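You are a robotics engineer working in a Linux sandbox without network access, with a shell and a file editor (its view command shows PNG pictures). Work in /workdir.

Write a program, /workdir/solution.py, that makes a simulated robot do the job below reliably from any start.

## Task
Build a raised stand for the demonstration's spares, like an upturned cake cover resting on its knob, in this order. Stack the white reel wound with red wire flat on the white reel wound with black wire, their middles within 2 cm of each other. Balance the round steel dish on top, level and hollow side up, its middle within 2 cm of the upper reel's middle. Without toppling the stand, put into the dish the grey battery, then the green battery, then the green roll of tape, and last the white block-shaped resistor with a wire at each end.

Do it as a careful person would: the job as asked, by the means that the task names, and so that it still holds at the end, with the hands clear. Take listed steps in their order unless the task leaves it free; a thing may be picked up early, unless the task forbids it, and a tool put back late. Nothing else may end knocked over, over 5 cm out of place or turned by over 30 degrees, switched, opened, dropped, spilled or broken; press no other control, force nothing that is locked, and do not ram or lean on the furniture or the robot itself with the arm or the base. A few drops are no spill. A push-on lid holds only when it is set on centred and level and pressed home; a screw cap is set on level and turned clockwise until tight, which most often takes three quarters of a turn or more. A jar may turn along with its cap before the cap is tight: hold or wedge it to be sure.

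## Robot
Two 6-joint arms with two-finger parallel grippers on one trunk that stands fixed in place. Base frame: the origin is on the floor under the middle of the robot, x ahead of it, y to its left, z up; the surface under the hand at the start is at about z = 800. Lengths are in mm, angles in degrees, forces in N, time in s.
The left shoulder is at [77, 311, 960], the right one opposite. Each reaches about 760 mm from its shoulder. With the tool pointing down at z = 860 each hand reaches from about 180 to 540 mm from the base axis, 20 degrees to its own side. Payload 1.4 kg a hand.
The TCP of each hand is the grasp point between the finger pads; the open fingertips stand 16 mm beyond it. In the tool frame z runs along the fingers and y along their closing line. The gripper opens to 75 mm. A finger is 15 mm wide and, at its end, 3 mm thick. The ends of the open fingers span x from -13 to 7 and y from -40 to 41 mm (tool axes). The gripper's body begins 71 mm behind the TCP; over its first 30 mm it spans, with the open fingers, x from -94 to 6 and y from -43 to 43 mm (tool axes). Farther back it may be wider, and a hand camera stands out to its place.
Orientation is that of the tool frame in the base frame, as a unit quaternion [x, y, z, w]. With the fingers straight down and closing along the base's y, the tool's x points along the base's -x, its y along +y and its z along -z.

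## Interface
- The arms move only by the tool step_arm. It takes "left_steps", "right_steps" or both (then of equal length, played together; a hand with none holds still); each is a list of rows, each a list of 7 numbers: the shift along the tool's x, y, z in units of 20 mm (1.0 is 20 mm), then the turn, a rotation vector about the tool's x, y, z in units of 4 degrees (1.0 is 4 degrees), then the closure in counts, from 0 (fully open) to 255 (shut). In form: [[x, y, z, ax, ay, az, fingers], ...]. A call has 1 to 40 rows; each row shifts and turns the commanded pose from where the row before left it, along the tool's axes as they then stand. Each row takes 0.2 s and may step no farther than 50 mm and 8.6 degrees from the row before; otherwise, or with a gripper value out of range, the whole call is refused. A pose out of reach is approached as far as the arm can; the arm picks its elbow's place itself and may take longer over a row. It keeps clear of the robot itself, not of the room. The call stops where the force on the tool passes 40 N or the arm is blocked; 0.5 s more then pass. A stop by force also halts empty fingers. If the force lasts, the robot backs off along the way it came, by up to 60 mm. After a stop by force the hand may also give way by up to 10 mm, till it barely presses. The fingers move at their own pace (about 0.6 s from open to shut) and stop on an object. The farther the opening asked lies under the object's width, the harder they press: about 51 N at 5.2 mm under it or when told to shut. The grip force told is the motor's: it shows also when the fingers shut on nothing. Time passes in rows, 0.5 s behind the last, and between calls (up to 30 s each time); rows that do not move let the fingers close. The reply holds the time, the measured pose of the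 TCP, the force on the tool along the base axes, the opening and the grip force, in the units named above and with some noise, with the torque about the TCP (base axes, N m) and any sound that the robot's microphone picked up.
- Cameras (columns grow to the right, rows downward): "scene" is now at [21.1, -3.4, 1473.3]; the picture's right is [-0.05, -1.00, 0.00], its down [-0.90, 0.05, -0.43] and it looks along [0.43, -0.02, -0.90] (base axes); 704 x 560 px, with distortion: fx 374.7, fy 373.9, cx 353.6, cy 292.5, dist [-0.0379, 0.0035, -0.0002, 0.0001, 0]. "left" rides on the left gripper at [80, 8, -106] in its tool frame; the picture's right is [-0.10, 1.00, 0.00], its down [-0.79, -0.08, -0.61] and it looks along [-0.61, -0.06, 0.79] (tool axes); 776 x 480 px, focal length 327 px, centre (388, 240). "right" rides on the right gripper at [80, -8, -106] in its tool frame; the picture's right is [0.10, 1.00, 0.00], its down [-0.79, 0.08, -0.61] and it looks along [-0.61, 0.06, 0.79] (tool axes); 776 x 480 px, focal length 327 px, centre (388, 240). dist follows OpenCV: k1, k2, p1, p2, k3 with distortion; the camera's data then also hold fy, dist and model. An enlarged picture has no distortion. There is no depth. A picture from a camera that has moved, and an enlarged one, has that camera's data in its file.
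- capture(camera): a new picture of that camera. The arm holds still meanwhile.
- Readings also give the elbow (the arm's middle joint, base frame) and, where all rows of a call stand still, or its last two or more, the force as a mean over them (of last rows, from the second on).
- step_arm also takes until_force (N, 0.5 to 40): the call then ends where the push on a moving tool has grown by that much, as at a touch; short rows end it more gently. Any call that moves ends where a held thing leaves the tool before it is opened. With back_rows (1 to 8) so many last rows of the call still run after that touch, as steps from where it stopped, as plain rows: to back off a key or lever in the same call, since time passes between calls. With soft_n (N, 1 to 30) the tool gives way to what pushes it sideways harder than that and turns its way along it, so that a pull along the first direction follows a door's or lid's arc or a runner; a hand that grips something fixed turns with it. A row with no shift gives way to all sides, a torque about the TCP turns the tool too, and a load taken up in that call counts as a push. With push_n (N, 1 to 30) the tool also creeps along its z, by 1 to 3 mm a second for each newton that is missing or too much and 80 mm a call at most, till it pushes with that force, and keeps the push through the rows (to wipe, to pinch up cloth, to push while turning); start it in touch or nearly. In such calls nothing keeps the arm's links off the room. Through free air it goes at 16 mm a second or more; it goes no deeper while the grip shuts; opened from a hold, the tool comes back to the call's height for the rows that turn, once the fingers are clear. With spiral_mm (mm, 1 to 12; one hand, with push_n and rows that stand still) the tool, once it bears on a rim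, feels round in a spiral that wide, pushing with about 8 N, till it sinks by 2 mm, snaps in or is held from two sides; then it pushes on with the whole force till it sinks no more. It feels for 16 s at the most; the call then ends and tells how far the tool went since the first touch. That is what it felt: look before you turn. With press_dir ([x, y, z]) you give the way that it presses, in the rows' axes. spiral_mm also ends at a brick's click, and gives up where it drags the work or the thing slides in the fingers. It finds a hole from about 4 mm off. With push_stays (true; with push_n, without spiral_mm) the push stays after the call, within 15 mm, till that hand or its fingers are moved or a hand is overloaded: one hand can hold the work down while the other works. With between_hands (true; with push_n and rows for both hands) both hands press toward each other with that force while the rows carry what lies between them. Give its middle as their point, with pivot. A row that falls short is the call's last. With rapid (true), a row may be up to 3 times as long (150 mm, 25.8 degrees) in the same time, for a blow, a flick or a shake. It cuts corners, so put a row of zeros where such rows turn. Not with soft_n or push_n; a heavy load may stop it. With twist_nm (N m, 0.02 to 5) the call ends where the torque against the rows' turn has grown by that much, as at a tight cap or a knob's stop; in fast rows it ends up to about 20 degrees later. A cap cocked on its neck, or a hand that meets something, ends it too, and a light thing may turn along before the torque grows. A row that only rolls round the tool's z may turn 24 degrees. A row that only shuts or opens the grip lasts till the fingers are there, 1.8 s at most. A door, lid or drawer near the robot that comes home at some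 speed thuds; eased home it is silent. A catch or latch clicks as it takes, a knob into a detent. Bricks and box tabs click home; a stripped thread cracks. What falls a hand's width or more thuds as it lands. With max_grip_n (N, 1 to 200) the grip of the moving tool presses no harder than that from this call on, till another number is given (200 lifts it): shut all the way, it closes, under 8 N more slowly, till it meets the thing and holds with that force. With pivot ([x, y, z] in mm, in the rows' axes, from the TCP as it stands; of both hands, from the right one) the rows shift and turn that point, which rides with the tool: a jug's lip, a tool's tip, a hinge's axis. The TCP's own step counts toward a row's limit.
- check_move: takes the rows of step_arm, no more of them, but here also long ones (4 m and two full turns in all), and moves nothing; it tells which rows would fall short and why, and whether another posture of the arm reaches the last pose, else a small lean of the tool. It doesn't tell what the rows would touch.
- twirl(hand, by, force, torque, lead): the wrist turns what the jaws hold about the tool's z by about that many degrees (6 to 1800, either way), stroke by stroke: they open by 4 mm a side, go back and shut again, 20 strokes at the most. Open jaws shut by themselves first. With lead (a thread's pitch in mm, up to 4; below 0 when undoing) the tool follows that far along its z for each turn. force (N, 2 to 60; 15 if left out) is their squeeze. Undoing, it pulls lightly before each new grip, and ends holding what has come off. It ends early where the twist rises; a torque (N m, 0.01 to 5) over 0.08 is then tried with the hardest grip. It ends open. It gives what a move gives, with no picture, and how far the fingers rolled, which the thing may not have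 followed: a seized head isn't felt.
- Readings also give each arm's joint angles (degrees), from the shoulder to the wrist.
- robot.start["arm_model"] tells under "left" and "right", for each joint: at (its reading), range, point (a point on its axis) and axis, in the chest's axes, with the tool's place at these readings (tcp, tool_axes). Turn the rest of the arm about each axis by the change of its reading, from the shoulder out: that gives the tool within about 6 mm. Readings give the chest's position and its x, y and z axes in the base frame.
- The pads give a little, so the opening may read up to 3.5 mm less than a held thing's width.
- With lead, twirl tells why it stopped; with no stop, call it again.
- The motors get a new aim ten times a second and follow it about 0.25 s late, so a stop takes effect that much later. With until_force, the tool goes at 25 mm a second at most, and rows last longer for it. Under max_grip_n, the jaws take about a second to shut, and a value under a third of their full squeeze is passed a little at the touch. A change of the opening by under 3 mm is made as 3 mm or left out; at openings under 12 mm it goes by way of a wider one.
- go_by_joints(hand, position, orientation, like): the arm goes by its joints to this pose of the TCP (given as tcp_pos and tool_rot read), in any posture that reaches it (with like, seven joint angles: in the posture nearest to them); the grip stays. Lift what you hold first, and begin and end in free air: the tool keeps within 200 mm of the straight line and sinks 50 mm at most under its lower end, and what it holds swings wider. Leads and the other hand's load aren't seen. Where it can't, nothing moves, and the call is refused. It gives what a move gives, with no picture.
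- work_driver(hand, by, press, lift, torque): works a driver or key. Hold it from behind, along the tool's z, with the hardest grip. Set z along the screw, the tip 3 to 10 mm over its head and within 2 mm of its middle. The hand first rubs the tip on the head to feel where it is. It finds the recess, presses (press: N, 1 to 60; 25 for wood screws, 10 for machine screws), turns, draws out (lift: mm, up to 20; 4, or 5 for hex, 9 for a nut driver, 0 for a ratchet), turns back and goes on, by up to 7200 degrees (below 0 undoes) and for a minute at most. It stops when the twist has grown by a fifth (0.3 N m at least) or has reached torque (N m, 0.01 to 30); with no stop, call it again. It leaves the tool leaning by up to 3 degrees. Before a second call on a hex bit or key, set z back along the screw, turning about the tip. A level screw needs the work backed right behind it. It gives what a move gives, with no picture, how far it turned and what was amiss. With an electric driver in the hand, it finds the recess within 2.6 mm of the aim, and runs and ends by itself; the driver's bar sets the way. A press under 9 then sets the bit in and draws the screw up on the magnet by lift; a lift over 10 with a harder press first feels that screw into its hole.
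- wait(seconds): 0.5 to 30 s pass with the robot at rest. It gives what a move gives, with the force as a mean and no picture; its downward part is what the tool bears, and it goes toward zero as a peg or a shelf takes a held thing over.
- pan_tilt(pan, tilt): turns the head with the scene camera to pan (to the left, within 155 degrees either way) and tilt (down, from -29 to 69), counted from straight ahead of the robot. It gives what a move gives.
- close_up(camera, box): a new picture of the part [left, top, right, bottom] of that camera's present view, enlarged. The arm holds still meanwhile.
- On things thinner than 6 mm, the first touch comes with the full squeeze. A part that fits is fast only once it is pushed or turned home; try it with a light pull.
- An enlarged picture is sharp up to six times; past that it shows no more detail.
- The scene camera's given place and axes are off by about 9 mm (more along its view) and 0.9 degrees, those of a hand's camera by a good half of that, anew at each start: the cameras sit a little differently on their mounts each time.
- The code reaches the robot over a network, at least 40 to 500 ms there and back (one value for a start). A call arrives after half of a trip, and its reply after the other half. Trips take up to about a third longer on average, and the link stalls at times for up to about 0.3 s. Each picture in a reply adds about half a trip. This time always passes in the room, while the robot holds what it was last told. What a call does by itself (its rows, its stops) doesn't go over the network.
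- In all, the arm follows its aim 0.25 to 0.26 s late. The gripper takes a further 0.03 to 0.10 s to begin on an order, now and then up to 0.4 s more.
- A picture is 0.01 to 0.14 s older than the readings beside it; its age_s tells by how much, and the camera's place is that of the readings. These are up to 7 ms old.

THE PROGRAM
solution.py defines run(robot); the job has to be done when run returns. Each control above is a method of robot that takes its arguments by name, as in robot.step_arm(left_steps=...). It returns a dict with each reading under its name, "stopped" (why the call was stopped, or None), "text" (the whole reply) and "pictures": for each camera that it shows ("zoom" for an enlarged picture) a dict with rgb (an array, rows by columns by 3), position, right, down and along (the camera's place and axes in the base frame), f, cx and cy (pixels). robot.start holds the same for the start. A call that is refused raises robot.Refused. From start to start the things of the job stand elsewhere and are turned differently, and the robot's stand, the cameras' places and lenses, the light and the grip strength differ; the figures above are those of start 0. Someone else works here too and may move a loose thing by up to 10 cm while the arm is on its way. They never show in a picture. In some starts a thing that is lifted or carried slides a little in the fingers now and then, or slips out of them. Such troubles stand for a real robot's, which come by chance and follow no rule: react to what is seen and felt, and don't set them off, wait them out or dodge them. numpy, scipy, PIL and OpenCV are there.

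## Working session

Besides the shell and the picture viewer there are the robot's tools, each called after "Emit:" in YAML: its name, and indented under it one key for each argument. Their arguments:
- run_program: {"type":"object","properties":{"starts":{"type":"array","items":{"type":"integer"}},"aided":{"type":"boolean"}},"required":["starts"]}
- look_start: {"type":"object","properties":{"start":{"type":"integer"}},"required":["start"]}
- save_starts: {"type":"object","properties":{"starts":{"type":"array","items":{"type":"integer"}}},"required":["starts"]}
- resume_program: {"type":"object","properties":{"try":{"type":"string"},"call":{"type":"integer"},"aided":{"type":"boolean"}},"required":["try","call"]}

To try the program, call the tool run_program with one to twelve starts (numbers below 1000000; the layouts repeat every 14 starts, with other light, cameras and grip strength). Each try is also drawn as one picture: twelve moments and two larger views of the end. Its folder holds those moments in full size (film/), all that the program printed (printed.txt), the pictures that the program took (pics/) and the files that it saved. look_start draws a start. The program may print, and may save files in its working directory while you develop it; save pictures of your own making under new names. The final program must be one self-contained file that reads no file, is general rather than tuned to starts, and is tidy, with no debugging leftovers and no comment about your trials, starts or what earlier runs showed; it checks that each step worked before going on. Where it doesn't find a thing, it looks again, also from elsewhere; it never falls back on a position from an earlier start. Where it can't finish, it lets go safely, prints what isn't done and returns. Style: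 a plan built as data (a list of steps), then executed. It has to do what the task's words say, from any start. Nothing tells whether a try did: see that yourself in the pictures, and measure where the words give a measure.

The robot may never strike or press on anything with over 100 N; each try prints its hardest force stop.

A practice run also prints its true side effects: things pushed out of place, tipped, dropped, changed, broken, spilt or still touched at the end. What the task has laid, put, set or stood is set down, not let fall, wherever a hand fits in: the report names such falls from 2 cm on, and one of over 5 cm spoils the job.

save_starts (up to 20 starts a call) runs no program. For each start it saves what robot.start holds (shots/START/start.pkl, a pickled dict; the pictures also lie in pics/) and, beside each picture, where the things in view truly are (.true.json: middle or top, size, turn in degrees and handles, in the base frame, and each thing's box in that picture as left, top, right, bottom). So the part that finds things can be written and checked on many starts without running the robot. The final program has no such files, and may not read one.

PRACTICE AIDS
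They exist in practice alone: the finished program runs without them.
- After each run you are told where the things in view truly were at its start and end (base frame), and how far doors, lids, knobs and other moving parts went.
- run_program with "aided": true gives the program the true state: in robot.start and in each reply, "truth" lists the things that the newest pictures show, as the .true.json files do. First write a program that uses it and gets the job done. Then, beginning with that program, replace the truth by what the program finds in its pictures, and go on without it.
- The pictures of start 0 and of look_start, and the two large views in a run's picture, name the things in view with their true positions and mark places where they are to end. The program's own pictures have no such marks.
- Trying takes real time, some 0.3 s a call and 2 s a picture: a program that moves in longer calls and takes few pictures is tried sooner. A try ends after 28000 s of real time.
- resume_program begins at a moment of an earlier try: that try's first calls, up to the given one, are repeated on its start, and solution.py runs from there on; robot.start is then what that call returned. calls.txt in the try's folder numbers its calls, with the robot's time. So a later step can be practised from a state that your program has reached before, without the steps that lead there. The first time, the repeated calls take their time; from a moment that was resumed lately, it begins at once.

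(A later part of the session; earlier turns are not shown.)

```bash
cd /workdir && cut -c1-230 runs/008_start0/printed.txt | sed -n 126,200p | grep -v "sight left"; ls runs/008_start0/pics | grep png | tr '\n' ' ' | cut -c1-4000
```

```text
[370 487s] SURVEY 0.4s
[370 487s]   map grey battery [460.8 -33.9 866. ] yaw 20 tilt 10.0 | true [458.0, -32.0, 869.0] tilt 9 yaw -160.0
[370 487s] CHOOSE ('green battery', 'dish') ('right', 'yaw -45 lean 28 side -0', 'room 50') 5.0s
[372 498s]   sight right green battery fix [ 0.6  2.3 -3.3  0.4  0.2  0.2] [green:0.7 !resis]
[375 501s]   sight right green battery fix [ 2.4  0.1  5.8  0.4 -1.4 -0.3] [green:1.0 resis:1.0]
[378 504s]   sight right green battery fix [-0.4 -0.1  0.7 -0.2 -0.   0. ] [green:0.9 resis:0.7]
[380 507s]   grip right (0,) 12.9 moved [-0.4  0.3 -1.8] | true [335.0, -314.0, 807.0] tilt 1 yaw 135.0
[382 509s]   sight right None fix [ 0.3  0.9  0.1  0.1 -0.1  0.1] [resis:1.0] load 0.78 d[-1.4 -0.3 -0.2  0.1  4.7 -0.6] at [ 334.9 -314.8  831.1] tilt 4.9 | true [331.0, -315.0, 832.0] tilt 0 yaw 135.0
[382 509s] LEAVE green battery dish [-3. 36. 18.] yaw 19 lean 33 side 0 wall 10 room 12
[384 516s]   sight right dish fix [ 3.5 -5.8 -8.1 -1.4  0.3 -0.5] [dish:0.7 tape:0.8] load 0.89 d[ 0.4  0.1  0.3  0.  -0.6  0.5] at [458.6  28.1 922.6] tilt 0.9 | true [454.0, 32.0, 924.0] tilt 5 yaw -161.0 RELERR [ 0.5  0.1 -1.4]
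[387 518s]   sight right dish fix [ 0.5 -0.4 -0.2 -0.1  0.   0. ] [dish:0.7 tape:0.8] load 0.94 d[-1.6 -0.  -0.4 -0.  -2.5 -0.1] at [456.2  38.  906.6] tilt 2.6 | true [450.0, 42.0, 907.0] tilt 5 yaw -160.0 RELERR [ 1.8  0.1 -0.4]
[391 522s]   sight right dish fix [-0.9  1.4  0.1  0.1  0.2  0.3] [dish:0.8 tape:0.8] load 1.00 d[ 0.   0.1  0.4  0.  -0.5  0.4] at [454.6  40.9 884.4] tilt 0.6 | true [448.0, 45.0, 885.0] tilt 3 yaw -159.0 RELERR [ 1.5 -0.  -0.6]
[398 529s]   sight right dish fix [-0.2 -0.  -0.3 -0.1  0.1 -0. ] [dish:0.8 tape:0.9] load 0.94 d[-0.2  0.   0.1 -0.   0.3  0.1] at [455.9  37.5 873. ] tilt 0.7 | true [450.0, 41.0, 873.0] tilt 2 yaw -160.0 RELERR [ 1.1  0.  -0. ]
[401 533s]   grip right (20,) 19.7 moved [ 0.1 -0.  -0.1] | true [451.0, 40.0, 869.0] tilt 9 yaw -160.0
[411 542s] SURVEY 0.4s
[411 542s]   map green battery [455.8  38.5 866. ] yaw 20 tilt 0.0 | true [451.0, 40.0, 869.0] tilt 9 yaw -160.0
[411 542s] CHOOSE ('tape', 'dish') None 1.1s
[411 542s] CHOOSE ('tape', None) ('right', 'yaw 81 lean 28 side -0', 'room 14') 0.7s
[413 552s]   sight right tape fix [ 1.  -3.6  2.6 -0.4 -0.8 -0.1] [!dish tape:1.0]
[416 556s]   sight right tape fix [ 0.1 -0.2 -0.1 -0.  -0.2  0. ] [tape:1.0]
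[419 558s]   sight right tape fix [-0.2  0.1  0.2  0.   0.   0. ] [tape:1.0]
[421 561s]   grip right (0,) 59.8 moved [ 0.5  0.1 -0.9] | true [507.0, -126.0, 810.0] tilt 0 yaw -50.0
[423 563s]   sight right None fix [0. 0. 0. 0. 0. 0.] [] load 1.00 d[ 0.2 -0.  -1.6  0.1  0.  -0. ] at [ 504.6 -131.7  827.6] tilt 1.3 | true [501.0, -127.0, 827.0] tilt 1 yaw -50.0
[423 563s] LEAVE tape None [370.  150.  809.5] yaw 55 lean 28 side 0 
[425 570s]   sight right None fix [0. 0. 0. 0. 0. 0.] [] load 1.00 d[-0.1  0.   0.2 -0.   0.3  0. ] at [369.6 149.9 853.2] tilt 0.1 | true [362.0, 154.0, 847.0] tilt 1 yaw -75.0
[428 573s]   sight right None fix [0. 0. 0. 0. 0. 0.] [] load 1.00 d[ 0.3 -0.1 -0.4  0.  -0.1  0. ] at [369.8 149.2 828.4] tilt 0.1 | true [363.0, 154.0, 822.0] tilt 1 yaw -75.0
[431 576s]   sight right None fix [0. 0. 0. 0. 0. 0.] [] load 1.00 d[-0.1 -0.   0.2  0.   0.1 -0.1] at [370.4 149.9 817.7] tilt 0.2 | true [363.0, 154.0, 811.0] tilt 1 yaw -75.0
[436 581s]   settle TOUCH [ 0.3 -0.1  7.7] -> [ 3.   4.7  5.5  1.1 -1.1  0. ] lead [ -4.1  -5.4 -14.7]
[437 582s]   grip right (68,) 68.0 moved [-0.9 -0.2 -2.9] | true [366.0, 159.0, 809.0] tilt 0 yaw -75.0
[447 593s] SURVEY 0.3s
[447 593s]   map tape [373.3 156.5 809.5] yaw 55 tilt 0.0 | true [366.0, 159.0, 809.0] tilt 0 yaw -75.0
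[447 593s] CHOOSE ('tape', 'dish') None 1.6s
[447 593s] CHOOSE ('tape', None) ('left', 'yaw -25 lean 22 side -0', 'room 18') 0.7s
[457 610s]   grip left (0,) 60.2 moved [-0.2  0.2 -0.5] | true [366.0, 160.0, 810.0] tilt 0 yaw -75.0
[459 612s] LEAVE tape None [370.  165.  809.5] yaw -24 lean 22 side 0 
[470 623s]   grip left (68,) 68.3 moved [-0.1  0.  -0. ] | true [363.0, 168.0, 809.0] tilt 0 yaw -74.0
[480 632s] SURVEY 0.4s
[480 632s]   map tape [370.7 165.2 809.5] yaw -24 tilt 0.0 | true [363.0, 168.0, 809.0] tilt 0 yaw -74.0
[480 632s] CHOOSE ('tape', 'dish') None 2.0s
[480 632s] CHOOSE ('tape', None) ('left', 'yaw -23 lean 22 side -0', 'room 25') 0.8s
[491 650s]   grip left (0,) 60.2 moved [-0.1 -0.3 -0.1] | true [364.0, 169.0, 810.0] tilt 0 yaw -73.0
[493 652s] LEAVE tape None [370.  160.  809.5] yaw -24 lean 22 side -0 
[503 662s]   grip left (68,) 68.3 moved [-0.4 -0.1 -0.5] | true [363.0, 162.0, 809.0] tilt 0 yaw -75.0
[513 671s] SURVEY 0.3s
[513 671s]   map tape [369.9 159.1 809.5] yaw -24 tilt 0.0 | true [363.0, 162.0, 809.0] tilt 0 yaw -75.0
[513 671s] CHOOSE ('tape', 'dish') None 1.7s
[513 671s] CHOOSE ('tape', None) ('left', 'yaw -24 lean 22 side -0', 'room 21') 0.7s
[527 693s]   grip left (0,) 60.2 moved [ 0.7 -0.   0.1] | true [363.0, 161.0, 810.0] tilt 0 yaw -74.0
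[529 695s] LEAVE tape None [370.  160.  809.5] yaw -24 lean 22 side -0 
[540 706s]   grip left (68,) 68.0 moved [ 0.6 -0.4  0.2] | true [363.0, 163.0, 809.0] tilt 0 yaw -74.0
[550 715s] SURVEY 0.4s
[550 715s] CHOOSE ('tape', 'dish') None 1.9s
[550 715s] CHOOSE ('tape', None) ('left', 'yaw -24 lean 22 side -0', 'room 22') 0.8s
000_left.png 000_right.png 000_scene.png 007_scene.png 008_zoom.png 009_zoom.png 010_zoom.png 011_zoom.png 012_zoom.png 013_zoom.png 014_zoom.png 015_zoom.png 016_zoom.png 018_zoom.png 021_left.png 023_left.png 027_left.png 030_left.png 035_left.png 038_left.png 042_left.png 046_left.png 056_zoom.png 057_zoom.png 058_zoom.png 059_zoom.png 060_zoom.png 061_zoom.png 062_zoom.png 063_zoom.png 064_zoom.png 067_left.png 070_left.png 074_left.png 084_left.png 087_left.png 088_zoom.png 096_left.png 097_zoom.png 099_left.png 100_zoom.png 111_zoom.png 112_zoom.png 114_zoom.png 115_zoom.png 116_zoom.png 117_zoom.png 118_zoom.png 119_zoom.png 122_right.png 124_right.png 128_right.png 131_right.png 136_right.png 138_right.png 142_right.png 145_right.png 149_right.png 152_right.png 160_right.png 170_zoom.png 171_zoom.png 172_zoom.png 173_zoom.png 175_zoom.png 176_zoom.png 177_zoom.png 178_zoom.png 181_right.png 188_right.png 196_right.png 204_right.png 206_right.png 210_right.png 214_right.png 217_right.png 220_right.png 222_right.png 232_zoom.png 233_zoom.png 234_zoom.png 235_zoom.png 236_zoom.png 237_zoom.png 238_zoom.png 239_zoom.png 240_zoom.png 243_right.png 250_right.png 253_right.png 261_right.png 263_right.png 267_right.png 270_right.png 276_right.png 279_right.png 282_right.png 284_right.png 292_zoom.png 293_zoom.png 294_zoom.png 295_zoom.png 296_zoom.png 297_zoom.png 298_zoom.png 299_zoom.png 302_right.png 305_right.png 311_right.png 316_right.png 319_right.png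 323_right.png 328_right.png 331_right.png 334_right.png 338_right.png 345_right.png 354_zoom.png 355_zoom.png 356_zoom.png 357_zoom.png 358_zoom.png 359_zoom.png 360_zoom.png 361_zoom.png 363_right.png 366_right.png 369_right.png 378_right.png 380_right.png 387_right.png 392_right.png 395_right.png 405_zoom.png 406_zoom.png 407_zoom.png 408_zoom.png 409_zoom.png 410_zoom.png 411_zoom.png 414_right.png 417_right.png 420_right.png 424_right.png 426_right.png 429_right.png 433_right.png 441_right.png 449_zoom.png 450_zoom.png 451_zoom.png 452_zoom.png 453_zoom.png 454_zoom.png 456_right.png 460_right.png 463_right.png 467_right.png 469_right.png 472_right.png 475_right.png 487_zoom.png 488_zoom.png 489_zoom.png 490_zoom.png 491_zoom.png 492_zoom.png 494_left.png 497_left.png 500_left.png 504_left.png 507_left.png 510_left.png 513_left.png 521_zoom.png 522_zoom.png 523_zoom.png 524_zoom.png 525_zoom.png 526_zoom.png 528_left.png 531_left.png 535_left.png 540_left.png 542_left.png 545_left.png 548_left.png 555_zoom.png 556_zoom.png 557_zoom.png 558_zoom.png 559_zoom.png 560_zoom.png 562_left.png 566_left.png 569_left.png 577_left.png 579_left.png 582_left.png 585_left.png 593_zoom.png 594_zoom.png 595_zoom.png 596_zoom.png 597_zoom.png 598_zoom.png 601_left.png 604_left.png 607_left.png 611_left.png 613_left.png 616_left.png 619_left.png 627_zoom.png 628_zoom.png 629_zoom.png 630_zoom.png 631_zoom.png 632_zoom.png 635_left.png 638_left.png 641_left.png 645_left.png 647_left.png 650_left.png 652_left.png 660_zoom.png 661_zoom.png 662_zoom.png 663_zoom.png 664_zoom.png 665_zoom.png 
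```

```bash
cd /workdir && ls && wc -l src/* dev/hook.py && cat src/a_head.py src/b_geom.py src/c_shapes.py
```

```text
__pycache__
build
dev
pics
py
runs
shots
solution.py
src
src_v1
start0
   17 src/a_head.py
   78 src/b_geom.py
  131 src/c_shapes.py
  210 src/d_vision.py
  208 src/e_arm.py
  336 src/f_bench.py
  193 src/g_plan.py
  224 src/h_job.py
   76 dev/hook.py
 1473 total
"""Stack two reels, balance a dish on them and put four spares into the dish.

Lengths are in mm and angles in degrees. The head camera maps the bench. The arms'
readings are only roughly true, so each hand finds its own place in that map from
its camera before it takes or leaves anything.
"""
from dataclasses import dataclass, field

import cv2
import numpy as np
from scipy import ndimage
from scipy.optimize import least_squares
from scipy.spatial import cKDTree
from scipy.spatial.transform import Rotation

TABLE = 800.0
UP = np.array([0.0, 0.0, 1.0])


# ---------------------------------------------------------------- geometry

def turn(vector):
    """Rotation matrix of a rotation vector."""
    return Rotation.from_rotvec(np.radians(vector)).as_matrix()


def turn_of(matrix):
    """Rotation vector of a rotation matrix."""
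    return np.degrees(Rotation.from_matrix(matrix).as_rotvec())


def length(vector):
    return float(np.linalg.norm(vector))


def heading(angle):
    return np.array([np.cos(np.radians(angle)), np.sin(np.radians(angle)), 0.0])


def bearing(vector):
    return float(np.degrees(np.arctan2(vector[1], vector[0])))


def wrapped(angle):
    return (angle + 180) % 360 - 180


def squared_up(matrix):
    """The rotation nearest to a matrix of rounded axes."""
    return Rotation.from_matrix(matrix).as_matrix()


class Pose:
    """A rigid frame: place p and axes R (as columns)."""

    def __init__(self, p=(0, 0, 0), R=None):
        self.p = np.array(p, float)
        self.R = np.eye(3) if R is None else np.array(R, float)

    def __matmul__(self, other):
        return Pose(self.p + self.R @ other.p, self.R @ other.R)

    def __call__(self, points):
        return np.asarray(points, float) @ self.R.T + self.p

    def inverse(self):
        return Pose(-self.R.T @ self.p, self.R.T)

    def moved(self, shift, by=(0, 0, 0)):
        return Pose(self.p + shift, turn(by) @ self.R)

    def minus(self, other):
        """The shift and the turn that lead from the other pose to this one."""
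        return np.r_[self.p - other.p, turn_of(self.R @ other.R.T)]

    @property
    def yaw(self):
        return bearing(self.R[:, 0])

    @property
    def tilt(self):
        return float(np.degrees(np.arccos(np.clip(self.R[2, 2], -1, 1))))


def ring(radius, z, count=48):
    angles = np.linspace(0, 2 * np.pi, count, endpoint=False)
    return np.c_[radius * np.cos(angles), radius * np.sin(angles), np.full(count, float(z))]


def block(xs, ys, zs):
    return np.array([[x, y, z] for x in xs for y in ys for z in zs], float)


def lying_cylinder(radius, half):
    return np.vstack([ring(radius, x, 24)[:, [2, 0, 1]] for x in (-half, half)]) + radius * UP


# ---------------------------------------------------------------- the things

@dataclass
class Outline:
    """The convex outline of some points: `channel` is higher inside it (sign 1), lower (-1) or either (0)."""
    points: np.ndarray
    channel: str
    sign: int = 1


@dataclass
class Shape:
    """A kind of thing. Its origin is the middle of its foot; a long thing lies along its x."""
    half: tuple
    height: float
    colour: str
    outlines: list
    round: bool = False
    wires: float = 0.0

    @property
    def reach(self):
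        return self.half[0] + self.wires

    @property
    def hull(self):
        if self.round:
            return np.vstack([ring(self.half[0], z, 24) for z in (0, self.height)])
        x, y = self.reach, self.half[1]
        return block((-x, x), (-y, y), (0, self.height))

    @property
    def skin(self):
        """Points spread over the thing's sides, for keeping it clear of others."""
        if self.round:
            return np.vstack([self.hull, ring(self.half[0] / 2, 0, 8)])
        x, y = self.half
        wires = block(np.linspace(-self.reach, self.reach, 15), (0,), (self.height / 2,))
        return np.vstack([block(np.linspace(-x, x, 7), (-y, y), (0, self.height)), wires])


REEL = Shape((27, 27), 24, "white", round=True, outlines=[
    Outline(ring(27, 24), "bright"), Outline(ring(5.85, 24), "bright", -1)])
DISH = Shape((75, 75), 42, "other", round=True, outlines=[
    Outline(np.vstack([ring(74.7, z, 96) for z in (40.4, 41.6)]), "tint")])
TAPE = Shape((31, 31), 19, "green", round=True, outlines=[
    Outline(np.vstack([ring(31, 0), ring(31, 19)]), "green"), Outline(ring(20.25, 19), "green", -1)])
GREY_CELL = Shape((25, 7), 14, "grey", [Outline(lying_cylinder(7.2, 24.6), "tint")])
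GREEN_CELL = Shape((25, 7), 14, "green", [Outline(lying_cylinder(7.2, 24.6), "tint")])
RESISTOR = Shape((24, 5), 9, "white", [Outline(block((-24, 24), (-5, 5), (0, 9)), "tint")], wires=21)

SHAPES = {"dish": DISH, "red reel": REEL, "black reel": REEL, "tape": TAPE,
          "green battery": GREEN_CELL, "grey battery": GREY_CELL, "resistor": RESISTOR}
SPARES = ("grey battery", "green battery", "tape", "resistor")

# The dish stands on a narrow foot. Its floor's height and radius, and the slope of its wall:
DISH_FOOT, DISH_FLOOR, DISH_INNER, DISH_SLOPE = 45.0, 11.0, 63.0, 18.0
DISH_PROFILE = [(0, 1), (DISH_FOOT, 1), (DISH_FOOT, 10), (0, 10), (DISH_INNER + 1, 10), (71, 39), (74, 41)]


@dataclass
class Body:
    """Something whose pose is fitted; `slack` is how far it may be from `prior` (3 shifts, 3 turns)."""
    pose: Pose
    slack: tuple = (0, 0, 0, 0, 0, 0)
    outlines: list = field(default_factory=list)
    prior: Pose = None
    match: float = 0.0
    seen: float = 0.0

    def __post_init__(self):
        self.prior = self.prior or self.pose


# ---------------------------------------------------------------- a hand, in its tool frame

FULL_OPENING = 75.0
TIP = np.array([-0.5, 0.0, 16.0])
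FINGER_SLANT = 21.0
# Cuts through a finger: z, far x, near x, thickness.
FINGER_CUTS = [(16, -6, 5, 3), (10, -11, 5, 4), (4, -17, 6, 5), (-2, -22, 6, 6), (-8, -28, 6, 7),
               (-14, -35, 7, 9.5), (-20, -42, 7, 12), (-26, -49, 7, 14.5), (-32, -57, 8, 17),
               (-38, -68, 8, 19.5), (-44, -92, 8, 22), (-54, -92, 8, 22)]
FINGER_END = np.array([[5, 0, 16], [5, 2.8, 16.2], [-5.9, 0, 16], [5.5, 6.1, -4], [7, 0, -4],
                       [-18, 0, 2.4], [-24.6, 0, -8]])
PALM = block(np.linspace(-94, 8, 6), np.linspace(-45, 45, 5), (-56, -80))
WRIST = np.vstack([ring(36, z, 12) for z in (-90, -130, -170, -210)]) + [-44, 0, 0]
CAMERA = np.vstack([block((62, 80, 100), (-26, 0, 26), (-90, -108, -126)), block((20, 40), (-8, 8), (-112,))])


def both_fingers(points, opening):
    finger = points + [0, opening / 2, 0]
    return [finger, finger * [1, -1, 1]]


def finger_points(cuts):
    return np.vstack([block(np.linspace(far, near, 4), (0, thick), (z,)) for z, far, near, thick in cuts])


FINGER = finger_points(FINGER_CUTS)


def hand_parts(opening):
    """Nearly convex pieces that make up a hand; its camera comes last."""
    pieces = [finger_points(FINGER_CUTS[:5]), finger_points(FINGER_CUTS[4:10]), finger_points(FINGER_CUTS[9:])]
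    return [part for piece in pieces for part in both_fingers(piece, opening)] + [PALM, WRIST, CAMERA]


def hand_points(opening):
    return np.vstack([*both_fingers(FINGER, opening), PALM, WRIST, CAMERA])


DOWN = np.diag([-1.0, 1.0, -1.0])


def tool_axes(yaw, lean=0.0, side=0.0):
    """Fingers down and the camera behind; `lean` swings the tips ahead and `side` to the left."""
    return turn(UP * yaw) @ turn((0, -lean, 0)) @ turn((side, 0, 0)) @ DOWN


def tool_yaw(axes):
    return bearing(axes[:, 1]) - 90


def lifted(tool, height):
    """The tool drawn up by that much, in the plane of its pads."""
    across = tool.R[:, 1]
    way = UP - across * across[2]
    return tool.moved(way / way[2] * height)
```

```bash
cd /workdir && cat src/d_vision.py src/e_arm.py
```

```text
# ---------------------------------------------------------------- pictures

def ramp(value, low, high):
    return np.clip((value - low) / (high - low), 0, 1).astype(np.float32)


def camera_pose(picture):
    axes = np.column_stack([picture[axis] for axis in ("right", "down", "along")])
    return Pose(picture["position"], squared_up(axes))


class View:
    """An undistorted picture, its colours measured against those of the bench top."""

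    def __init__(self, picture, camera):
        self.camera = camera
        self.f = picture["f"]
        self.centre = np.array([picture["cx"], picture["cy"]]) - 0.5
        self.rgb = picture["rgb"].astype(np.float32)
        self.size = np.array(self.rgb.shape[1::-1])
        self.clear = np.ones(self.rgb.shape[:2], np.uint8)
        r, g, b = cv2.split(cv2.GaussianBlur(self.rgb, (0, 0), 0.7) / self.bench_colour())
        bright = (r + g + b) / 3
        warm, green = r - b, g - (r + b) / 2
        tint = np.maximum(warm, green) / (bright + 0.1)
        self.channels = {"bright": bright / 4, "warm": np.minimum(warm, 0.45) * 1.5, "green": green,
                         "tint": np.minimum(tint, 0.25) * 2, "any": np.log(cv2.merge([r, g, b]) + 0.25) / 2}
        other = ramp(np.maximum(tint, -warm / (bright + 0.1) - 0.1), 0.06, 0.13)
        greenish = ramp(green / (bright + 0.1), 0.15, 0.3)
        red = ramp((r - g) / (bright + 0.1), 0.35, 0.6)
        plain = ramp(warm / (bright + 0.1), 0.05, 0.11) * (1 - greenish) * (1 - red)
        white = ramp(bright, 1.45, 1.8)
        self.colours = {"other": other, "green": greenish, "red": red, "white": plain * white,
                        "grey": plain * (1 - ramp(bright, 1.7, 2.1)) * ramp(bright, 0.45, 0.65)}

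    def bench_colour(self):
        """The bench top is the bluest of the large areas."""
        pixels = cv2.blur(self.rgb, (5, 5))[::4, ::4].reshape(-1, 3) + 1
        r, g, b = np.log(pixels).T
        usable = (pixels.min(1) > 25) & (pixels.max(1) < 240) & (abs(g - (r + b) / 2) < 0.12)
        usable &= b - r < 0.45
        if usable.sum() < 100:
            return np.median(pixels, 0)
        blue = (b - r)[usable]
        return np.median(pixels[usable][abs(blue - np.percentile(blue, 85) + 0.02) < 0.05], 0)

    def project(self, points):
        local = self.camera.pose.inverse()(points)
        return self.centre + self.f * local[..., :2] / np.maximum(local[..., 2:], 1.0)

    def shows(self, point, margin=0):
        pixel = self.project(point)
        return bool((pixel > -margin).all() and (pixel < self.size + margin).all())

    def on_level(self, pixel, level):
        """Where a pixel's ray meets a level plane."""
        eye = self.camera.pose
        ray = eye.R @ np.r_[(pixel - self.centre) / self.f, 1]
        return eye.p + ray * (level - eye.p[2]) / ray[2]

    def sample(self, image, pixels):
        pixels = np.clip(pixels, -10, 5000).astype(np.float32)
        return cv2.remap(image, pixels[..., 0], pixels[..., 1], cv2.INTER_LINEAR)

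    def region(self, points, grow=0):
        """Mask of what the convex hull of the points covers."""
        mask = np.zeros_like(self.clear)
        hull = cv2.convexHull(np.clip(self.project(points), -9000, 9000).astype(np.int32))
        cv2.fillConvexPoly(mask, hull, 1)
        if grow:
            cv2.polylines(mask, [hull], True, int(grow > 0), 2 * abs(grow))
        return mask > 0

    def hide(self, points, grow=5):
        self.clear[self.region(points, grow)] = 0

    def trace(self, outline, pose):
        """Points along the outline as seen from here, with their pixels and outward normals."""
        points = pose(outline.points)
        pixels = self.project(points)
        order = cv2.convexHull(pixels.astype(np.float32), returnPoints=False)[:, 0]
        order = np.r_[order, order[0]]
        points, pixels = points[order], pixels[order]
        sides = np.diff(pixels, axis=0)
        run = np.r_[0, np.cumsum(np.linalg.norm(sides, axis=1) + 1e-6)]
        count = int(np.clip(run[-1] / 4, 8, 120))
        at = (np.arange(count) + 0.5) * run[-1] / count
        side = np.searchsorted(run, at) - 1
        share = ((at - run[side]) / np.diff(run)[side])[:, None]
        points = points[side] * (1 - share) + points[side + 1] * share
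        normals = sides[side][:, ::-1] * [1, -1] / np.diff(run)[side, None]
        return points, self.project(points), normals

    def edges(self, outline, pose, reach):
        """For each point of the outline: how far out the picture's edge is, if it is found at all."""
        points, pixels, normals = self.trace(outline, pose)
        steps = np.arange(-reach - 2, reach + 2.1, 0.5)
        lines = pixels[:, None] + steps[:, None] * normals[:, None]
        along = normals[:, None, ::-1] * [-1, 1]
        profile = sum(self.sample(self.channels[outline.channel], lines + k * along) for k in (-1.5, 0, 1.5))
        rise = ndimage.gaussian_filter1d(profile / 3, 1.6, axis=1, order=1)[:, 3:-3] * 2
        fall = -outline.sign * rise if outline.sign else np.linalg.norm(rise, axis=2)
        steps = steps[3:-3]
        peak = (fall[:, 1:-1] >= fall[:, :-2]) & (fall[:, 1:-1] > fall[:, 2:]) & (fall[:, 1:-1] > 0.018)
        merit = peak * fall[:, 1:-1] / (1 + (steps[1:-1] / reach) ** 2)
        best, rows = merit.argmax(1) + 1, np.arange(len(points))
        before, top, after = (fall[rows, best + k] for k in (-1, 0, 1))
        offset = steps[best] + 0.25 * (before - after) / np.minimum(before - 2 * top + after, -1e-9)
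        visible = self.sample(self.clear, lines).min(1) > 0
        return points, pixels + np.clip(offset, -99, 99)[:, None] * normals, normals, visible, merit.max(1) > 0


def fit(sightings, reaches=(8, 5, 3, 2, 2)):
    """Move cameras and bodies until the outlines lie on the edges; a sighting is (view, body)."""
    bodies = list({id(b): b for view, body in sightings for b in (view.camera, body)}.values())
    column = {id(body): 6 * k for k, body in enumerate(bodies)}
    traces = [(view, body, outline) for view, body in sightings for outline in body.outlines]
    slack = np.r_[np.concatenate([body.slack for body in bodies]), np.full(len(traces), 0.4)]
    free = slack > 0
    swell = np.zeros(len(traces))
    for reach in reaches:
        found = []
        for view, body, outline in traces:
            points, *rest = view.edges(outline, body.pose, reach)
            found.append((body.pose.inverse()(points), *rest))
        for _ in range(3):
            off = np.r_[np.concatenate([body.pose.minus(body.prior) for body in bodies]), swell]
            stiffness = np.where(free, 1 / np.maximum(slack, 1e-6) ** 2, 0)
            normal, pull = np.diag(stiffness), -stiffness * off
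            tally = {id(body): np.zeros(3) for body in bodies}
            for k, ((view, body, _), (local, edge, normals, visible, hit)) in enumerate(zip(traces, found)):
                points, camera = body.pose(local), view.camera.pose
                miss = ((edge - view.project(points)) * normals).sum(1) - swell[k]
                x = camera.inverse()(points)
                slope = np.c_[normals, -(normals * x[:, :2]).sum(1) / x[:, 2]] * view.f / x[:, 2:]
                slope = slope @ camera.R.T
                rows = np.zeros((len(points), len(slack)))
                for who, sign in ((body, 1), (view.camera, -1)):
                    lever = np.radians(np.cross(points - who.pose.p, slope))
                    rows[:, column[id(who)]:column[id(who)] + 6] = sign * np.c_[slope, lever]
                rows[:, 6 * len(bodies) + k] = 1
                weight = visible * hit / (1 + (miss / (0.3 * reach)) ** 2) ** 2
                normal += rows.T @ (rows * weight[:, None])
                pull += rows.T @ (weight * miss)
                tally[id(body)] += (visible & hit & (abs(miss) < 1.3)).sum(), visible.sum(), len(visible)
            step = np.zeros(len(slack))
            step[free] = np.linalg.solve(normal[np.ix_(free, free)], pull[free])
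            for k, body in enumerate(bodies):
                body.pose = body.pose.moved(step[6 * k:6 * k + 3], step[6 * k + 3:6 * k + 6])
            swell += step[6 * len(bodies):]
    for body in bodies:
        good, visible, total = tally[id(body)]
        body.match, body.seen = good / max(visible, 1), visible / max(total, 1)


def search(view, shape, centre, half, foot=TABLE, count=3):
    """The likeliest poses of a shape that rests at height `foot`, within `half` (x, y) of `centre`."""
    cell = 3.0 if shape is DISH else 1.5
    margin = shape.half[0] + 18
    xs, ys = (np.arange(c - h - margin, c + h + margin, cell) for c, h in zip(centre, half))
    level = foot + shape.height * (1.0 if shape.round else 0.6)
    pixels = view.project(np.stack(np.broadcast_arrays(xs[:, None], ys, level), -1))
    known = view.sample(view.clear, pixels).astype(np.float32)
    own = view.sample(view.colours[shape.colour], pixels) * known
    alien = own if shape.round or shape.colour == "green" else view.sample(view.colours["other"], pixels) * known
    span = np.arange(-int(margin / cell), int(margin / cell) + 1) * cell
    dx, dy = np.meshgrid(span, span, indexing="ij")

    def mean(image, kernel):
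        kernel = kernel.astype(np.float32) / kernel.sum()
        cover = cv2.filter2D(known, -1, kernel, borderType=cv2.BORDER_CONSTANT)
        return cv2.filter2D(image, -1, kernel, borderType=cv2.BORDER_CONSTANT) / (cover + 1e-3), cover

    yaws = [0] if shape.round else list(range(0, 180, 10))
    scores = []
    for yaw in yaws:
        c, s, _ = heading(yaw)
        if shape.round:
            out = np.hypot(dx, dy) - shape.half[0]
        else:
            out = np.maximum(abs(c * dx + s * dy) - shape.half[0], abs(c * dy - s * dx) - shape.half[1])
        hollow = (out < -10) & (shape is TAPE)
        inside, cover = mean(own, (out < -1) & ~hollow)
        around, _ = mean(alien, (out > 5) & (out < 12) | hollow & (out < -15))
        scores.append((inside - around) * ramp(cover, 0.3, 0.7))
    scores = np.array(scores)
    score, poses = scores.max(0), []
    while len(poses) < count and score.max() > 0.3:
        i, j = np.unravel_index(score.argmax(), score.shape)
        poses.append((float(score[i, j]), Pose((xs[i], ys[j], foot), turn(UP * yaws[scores[:, i, j].argmax()]))))
        score = np.where(np.hypot(xs[:, None] - xs[i], ys - ys[j]) < 1.3 * shape.half[0], 0, score)
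    return poses


def fit_mount(picture, nominal, opening):
    """Where a hand's camera really sits on the tool, from the fingertips in its picture; or None."""
    camera = Body(nominal, (6, 6, 6, 0.4, 0.4, 0.4))
    view = View(picture, camera)
    fingers = Body(Pose(), outlines=[Outline(end, "bright", -1) for end in both_fingers(FINGER_END, opening)])
    traces = [view.trace(outline, fingers.pose) for outline in fingers.outlines]
    points, normals = (np.vstack([trace[k] for trace in traces]) for k in (0, 2))
    shifts = block(*[np.arange(-15, 15.1, 1.25)] * 3)
    pixels = view.project(points - shifts[:, None])
    light = np.log(view.channels["bright"] + 0.03)
    contrast = view.sample(light, pixels + 2.5 * normals) - view.sample(light, pixels - 2.5 * normals)
    camera.pose = nominal.moved(shifts[np.clip(contrast, -0.3, 0.3).sum(1).argmax()])
    fit([(view, fingers)], (4, 3, 2, 2))
    return camera.pose if fingers.match > 0.45 else None


# ---------------------------------------------------------------- the arms

class Trouble(Exception):
    """A step went wrong in a way that another try may mend."""


class Chain:
    """An arm's joints, from the robot's own model of it."""
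    WEIGHTS = np.array([1, 1, 1, 3, 3, 3.0])

    def __init__(self, model, chest):
        self.used = [k for k, axis in enumerate(model["axis"]) if length(axis) > 0.5]
        self.at, axes, points, limits = (np.array(model[key])[self.used] for key in ("at", "axis", "point", "range"))
        self.axes = axes @ chest.R.T / np.linalg.norm(axes, axis=1)[:, None]
        self.points = chest(points)
        self.low, self.high = limits.T
        self.tool = chest @ Pose(model["tcp"], squared_up(np.transpose(model["tool_axes"])))
        self.base = self.points[0]

    def forward(self, joints):
        """The tool's pose, and how it changes with each joint."""
        frame, axes, points = Pose(), [], []
        for R, axis, point in zip(turn(self.axes * (joints - self.at)[:, None]), self.axes, self.points):
            axes.append(frame.R @ axis)
            points.append(frame(point))
            frame = frame @ Pose(point - R @ point, R)
        tool = frame @ self.tool
        return tool, np.c_[np.radians(np.cross(axes, tool.p - np.array(points))), axes].T

    def solve(self, target):
        """Joint angles for a pose, whatever the joints' limits; None if the arm is too short."""
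        swing = wrapped(bearing(target.p - self.base) - bearing(self.tool.p - self.base))
        joints = self.at.copy()
        joints[0] += swing * np.sign(self.axes[0, 2])
        joints[-1] += wrapped(tool_yaw(target.R) - tool_yaw(self.tool.R) - swing) * np.sign(self.axes[-1, 2])
        joints[-1] = wrapped(joints[-1])
        for _ in range(14):
            tool, slope = self.forward(joints)
            miss, slope = target.minus(tool) * self.WEIGHTS, slope * self.WEIGHTS[:, None]
            if length(miss) < 0.05:
                return joints
            step = np.linalg.solve(slope.T @ slope + 0.01 * np.eye(6), slope.T @ miss)
            joints = joints + step * min(1, 25 / abs(step).max())
        return None


def between(start, end, share, base):
    """A pose on the way from one to the other; the tool turns the way that the wrist allows."""
    yaws, tilts = [], []
    for pose in (start, end):
        outward = bearing(pose.p - base)
        yaws.append(outward + wrapped(tool_yaw(pose.R) - outward))
        tilts.append(turn_of(turn(-UP * yaws[-1]) @ pose.R @ DOWN))
    yaw, tilt, place = (a + (b - a) * share for a, b in (yaws, tilts, (start.p, end.p)))
    return Pose(place, turn(UP * yaw) @ turn(tilt) @ DOWN)


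@dataclass
class Load:
    """A held thing: its pose in the tool's frame, the grip on it and the pose it was taken from."""
    name: str
    in_hand: Pose
    grip: "Grip"
    home: Pose

    @property
    def shape(self):
        return SHAPES[self.name]


class Arm:
    """One arm. `pose` is the tool's true pose: the reading, put right by the joints' known errors."""

    def __init__(self, robot, side):
        start = robot.start
        self.robot, self.side = robot, side
        chest = Pose(start["chest position"], squared_up(np.transpose(start["chest axes"])))
        self.chain = Chain(start["arm_model"][side], chest)
        self.errors = np.zeros(6)
        self.read(start)
        self.command, self.adrift = self.reading, False
        self.mount = self.reading.inverse() @ camera_pose(start["pictures"][side])
        self.mount_known = False
        self.sighted = None
        self.aperture = FULL_OPENING
        self.load = None

    def read(self, reply):
        side = self.side
        self.reading = Pose(reply[f"{side}_tcp_pos"], Rotation.from_quat(reply[f"{side}_tool_rot"]).as_matrix())
        self.joints = np.array(reply[f"{side}_joint angles"])[self.chain.used]
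        self.opening = reply[f"{side}_gripper_width"]

    @property
    def pose(self):
        true, told = (self.chain.forward(q)[0] for q in (self.joints + self.errors, self.joints))
        return true @ told.inverse() @ self.reading

    def learn(self, seen):
        """Adopt the joint errors that put the tool where it was seen to be."""
        weights = np.array([3, 3, 3, 10, 10, 10.0])
        for _ in range(4):
            slope = self.chain.forward(self.joints + self.errors)[1] * weights[:, None]
            miss = seen.minus(self.pose) * weights
            self.errors += np.linalg.solve(slope.T @ slope + 0.5 * np.eye(6), slope.T @ miss)
        self.sighted = seen

    def strain(self, target):
        """How awkward a pose is for this arm; infinite if it is out of reach."""
        joints = self.chain.solve(target)
        if joints is None:
            return np.inf
        joints = joints - self.errors
        spare = np.minimum(joints - self.chain.low, self.chain.high - joints)
        elbow = joints[2] - self.chain.low[2] - 30
        if spare.min() < 3 or elbow < 0:
            return np.inf
        return (np.maximum(0, 15 - spare) / 8).sum() + max(0, 30 - elbow) / 12 + (joints[-1] / 70) ** 2

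    def within_reach(self, target):
        """The pose, with the fingers tipped outward as far as it takes to reach it."""
        hinge = np.cross(heading(bearing(target.p - self.chain.base)), UP)
        for extra in range(0, 40, 3):
            tipped = target.moved(np.zeros(3), hinge * extra)
            if self.strain(tipped) < np.inf:
                return tipped
        return target

    def as_told(self, target):
        """What the readings say when the tool truly is at this pose."""
        joints = self.chain.solve(target)
        if joints is None:
            joints = self.joints + self.errors
        return self.chain.forward(joints - self.errors)[0] @ self.chain.forward(joints)[0].inverse() @ target

    def play(self, poses, rest=1, **options):
        """Command these poses, one a row, then stand still."""
        closure = int(round(255 * (1 - np.clip(self.aperture / FULL_OPENING, 0, 1))))
        rows = []
        for pose in [*poses, *[None] * rest]:
            step = Pose() if pose is None else self.command.inverse() @ pose
            rows.append([*map(float, np.r_[step.p / 20, turn_of(step.R) / 4]), closure])
            self.command = pose or self.command
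        for first in range(0, len(rows), 40):
            reply = self.robot.step_arm(**{f"{self.side}_steps": rows[first:first + 40]}, **options)
            self.read(reply)
            if reply["stopped"]:
                self.command, self.adrift = self.reading, True
                raise Trouble(f"the {self.side} arm stopped: {reply['stopped']}")

    def go(self, *targets, speed=130.0):
        """Move through true poses in straight lines, easing in and out of each."""
        poses, start = [], self.command
        for end in map(self.as_told, targets):
            middle = between(start, end, 0.5, self.chain.base)
            far = max(length(end.p - start.p) / speed, 2 * length(middle.minus(start)[3:]) / 26)
            count = int(np.ceil(far / 0.2)) + 1
            pace = np.minimum(1.0, np.minimum(np.arange(count), np.arange(count)[::-1]) + 0.5)
            poses += [between(start, end, share, self.chain.base) for share in np.cumsum(pace) / pace.sum()]
            start = end
        self.play(poses)

    def settle(self, target, within=1.0):
        """Work the command against the joints' friction until the tool is at the pose.

        Returns True if it came down on something first; it then presses no more than it did at that touch.
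        """
        aim = self.as_told(target)
        moving = self.command, self.reading
        for _ in range(6):
            miss = aim.minus(self.reading)
            if length(miss[:3]) < within and length(miss[3:]) < 0.8 * within:
                break
            lead = self.command.moved(0.88 * miss[:3], 0.7 * miss[3:]).minus(aim)
            self.glide(aim.moved(np.clip(lead[:3], -16, 16), np.clip(lead[3:], -4, 4)))
            if abs(self.reading.p[2] - moving[1].p[2]) > 0.7:
                moving = self.command, self.reading
            elif self.command.p[2] < moving[0].p[2] - 5 and self.command.p[2] < self.reading.p[2] - 9:
                self.glide(moving[0])
                return True
        return False

    def glide(self, command):
        """Shift the command slowly by a short way."""
        step = command.minus(self.command)
        count = int(max(length(step[:3]) / 8, length(step[3:]) / 3)) + 1
        self.play([self.command.moved(*np.split(step * (k + 1) / count, 2)) for k in range(count)])

    def grip(self, aperture, force=200):
        self.aperture = aperture
        self.play([], rest=3, max_grip_n=force)

    def park(self):
        """Stand aside, high above the bench and out of the head camera's way."""
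        outward = np.sign(self.chain.base[1])
        target = Pose(np.r_[self.chain.base[:2] + (160, 250 * outward), TABLE + 200], tool_axes(50 * outward, 10))
        if length(target.p - self.pose.p) > 40:
            above = self.within_reach(self.pose.moved(UP * max(0, TABLE + 160 - self.pose.p[2])))
            self.go(above)
            self.aperture = FULL_OPENING
            self.go(target, speed=200)
        if self.adrift:
            self.command, self.adrift = self.as_told(target), False
            orientation = Rotation.from_matrix(self.command.R).as_quat()
            self.read(self.robot.go_by_joints(hand=self.side, position=self.command.p.tolist(),
                                              orientation=orientation.tolist()))
```

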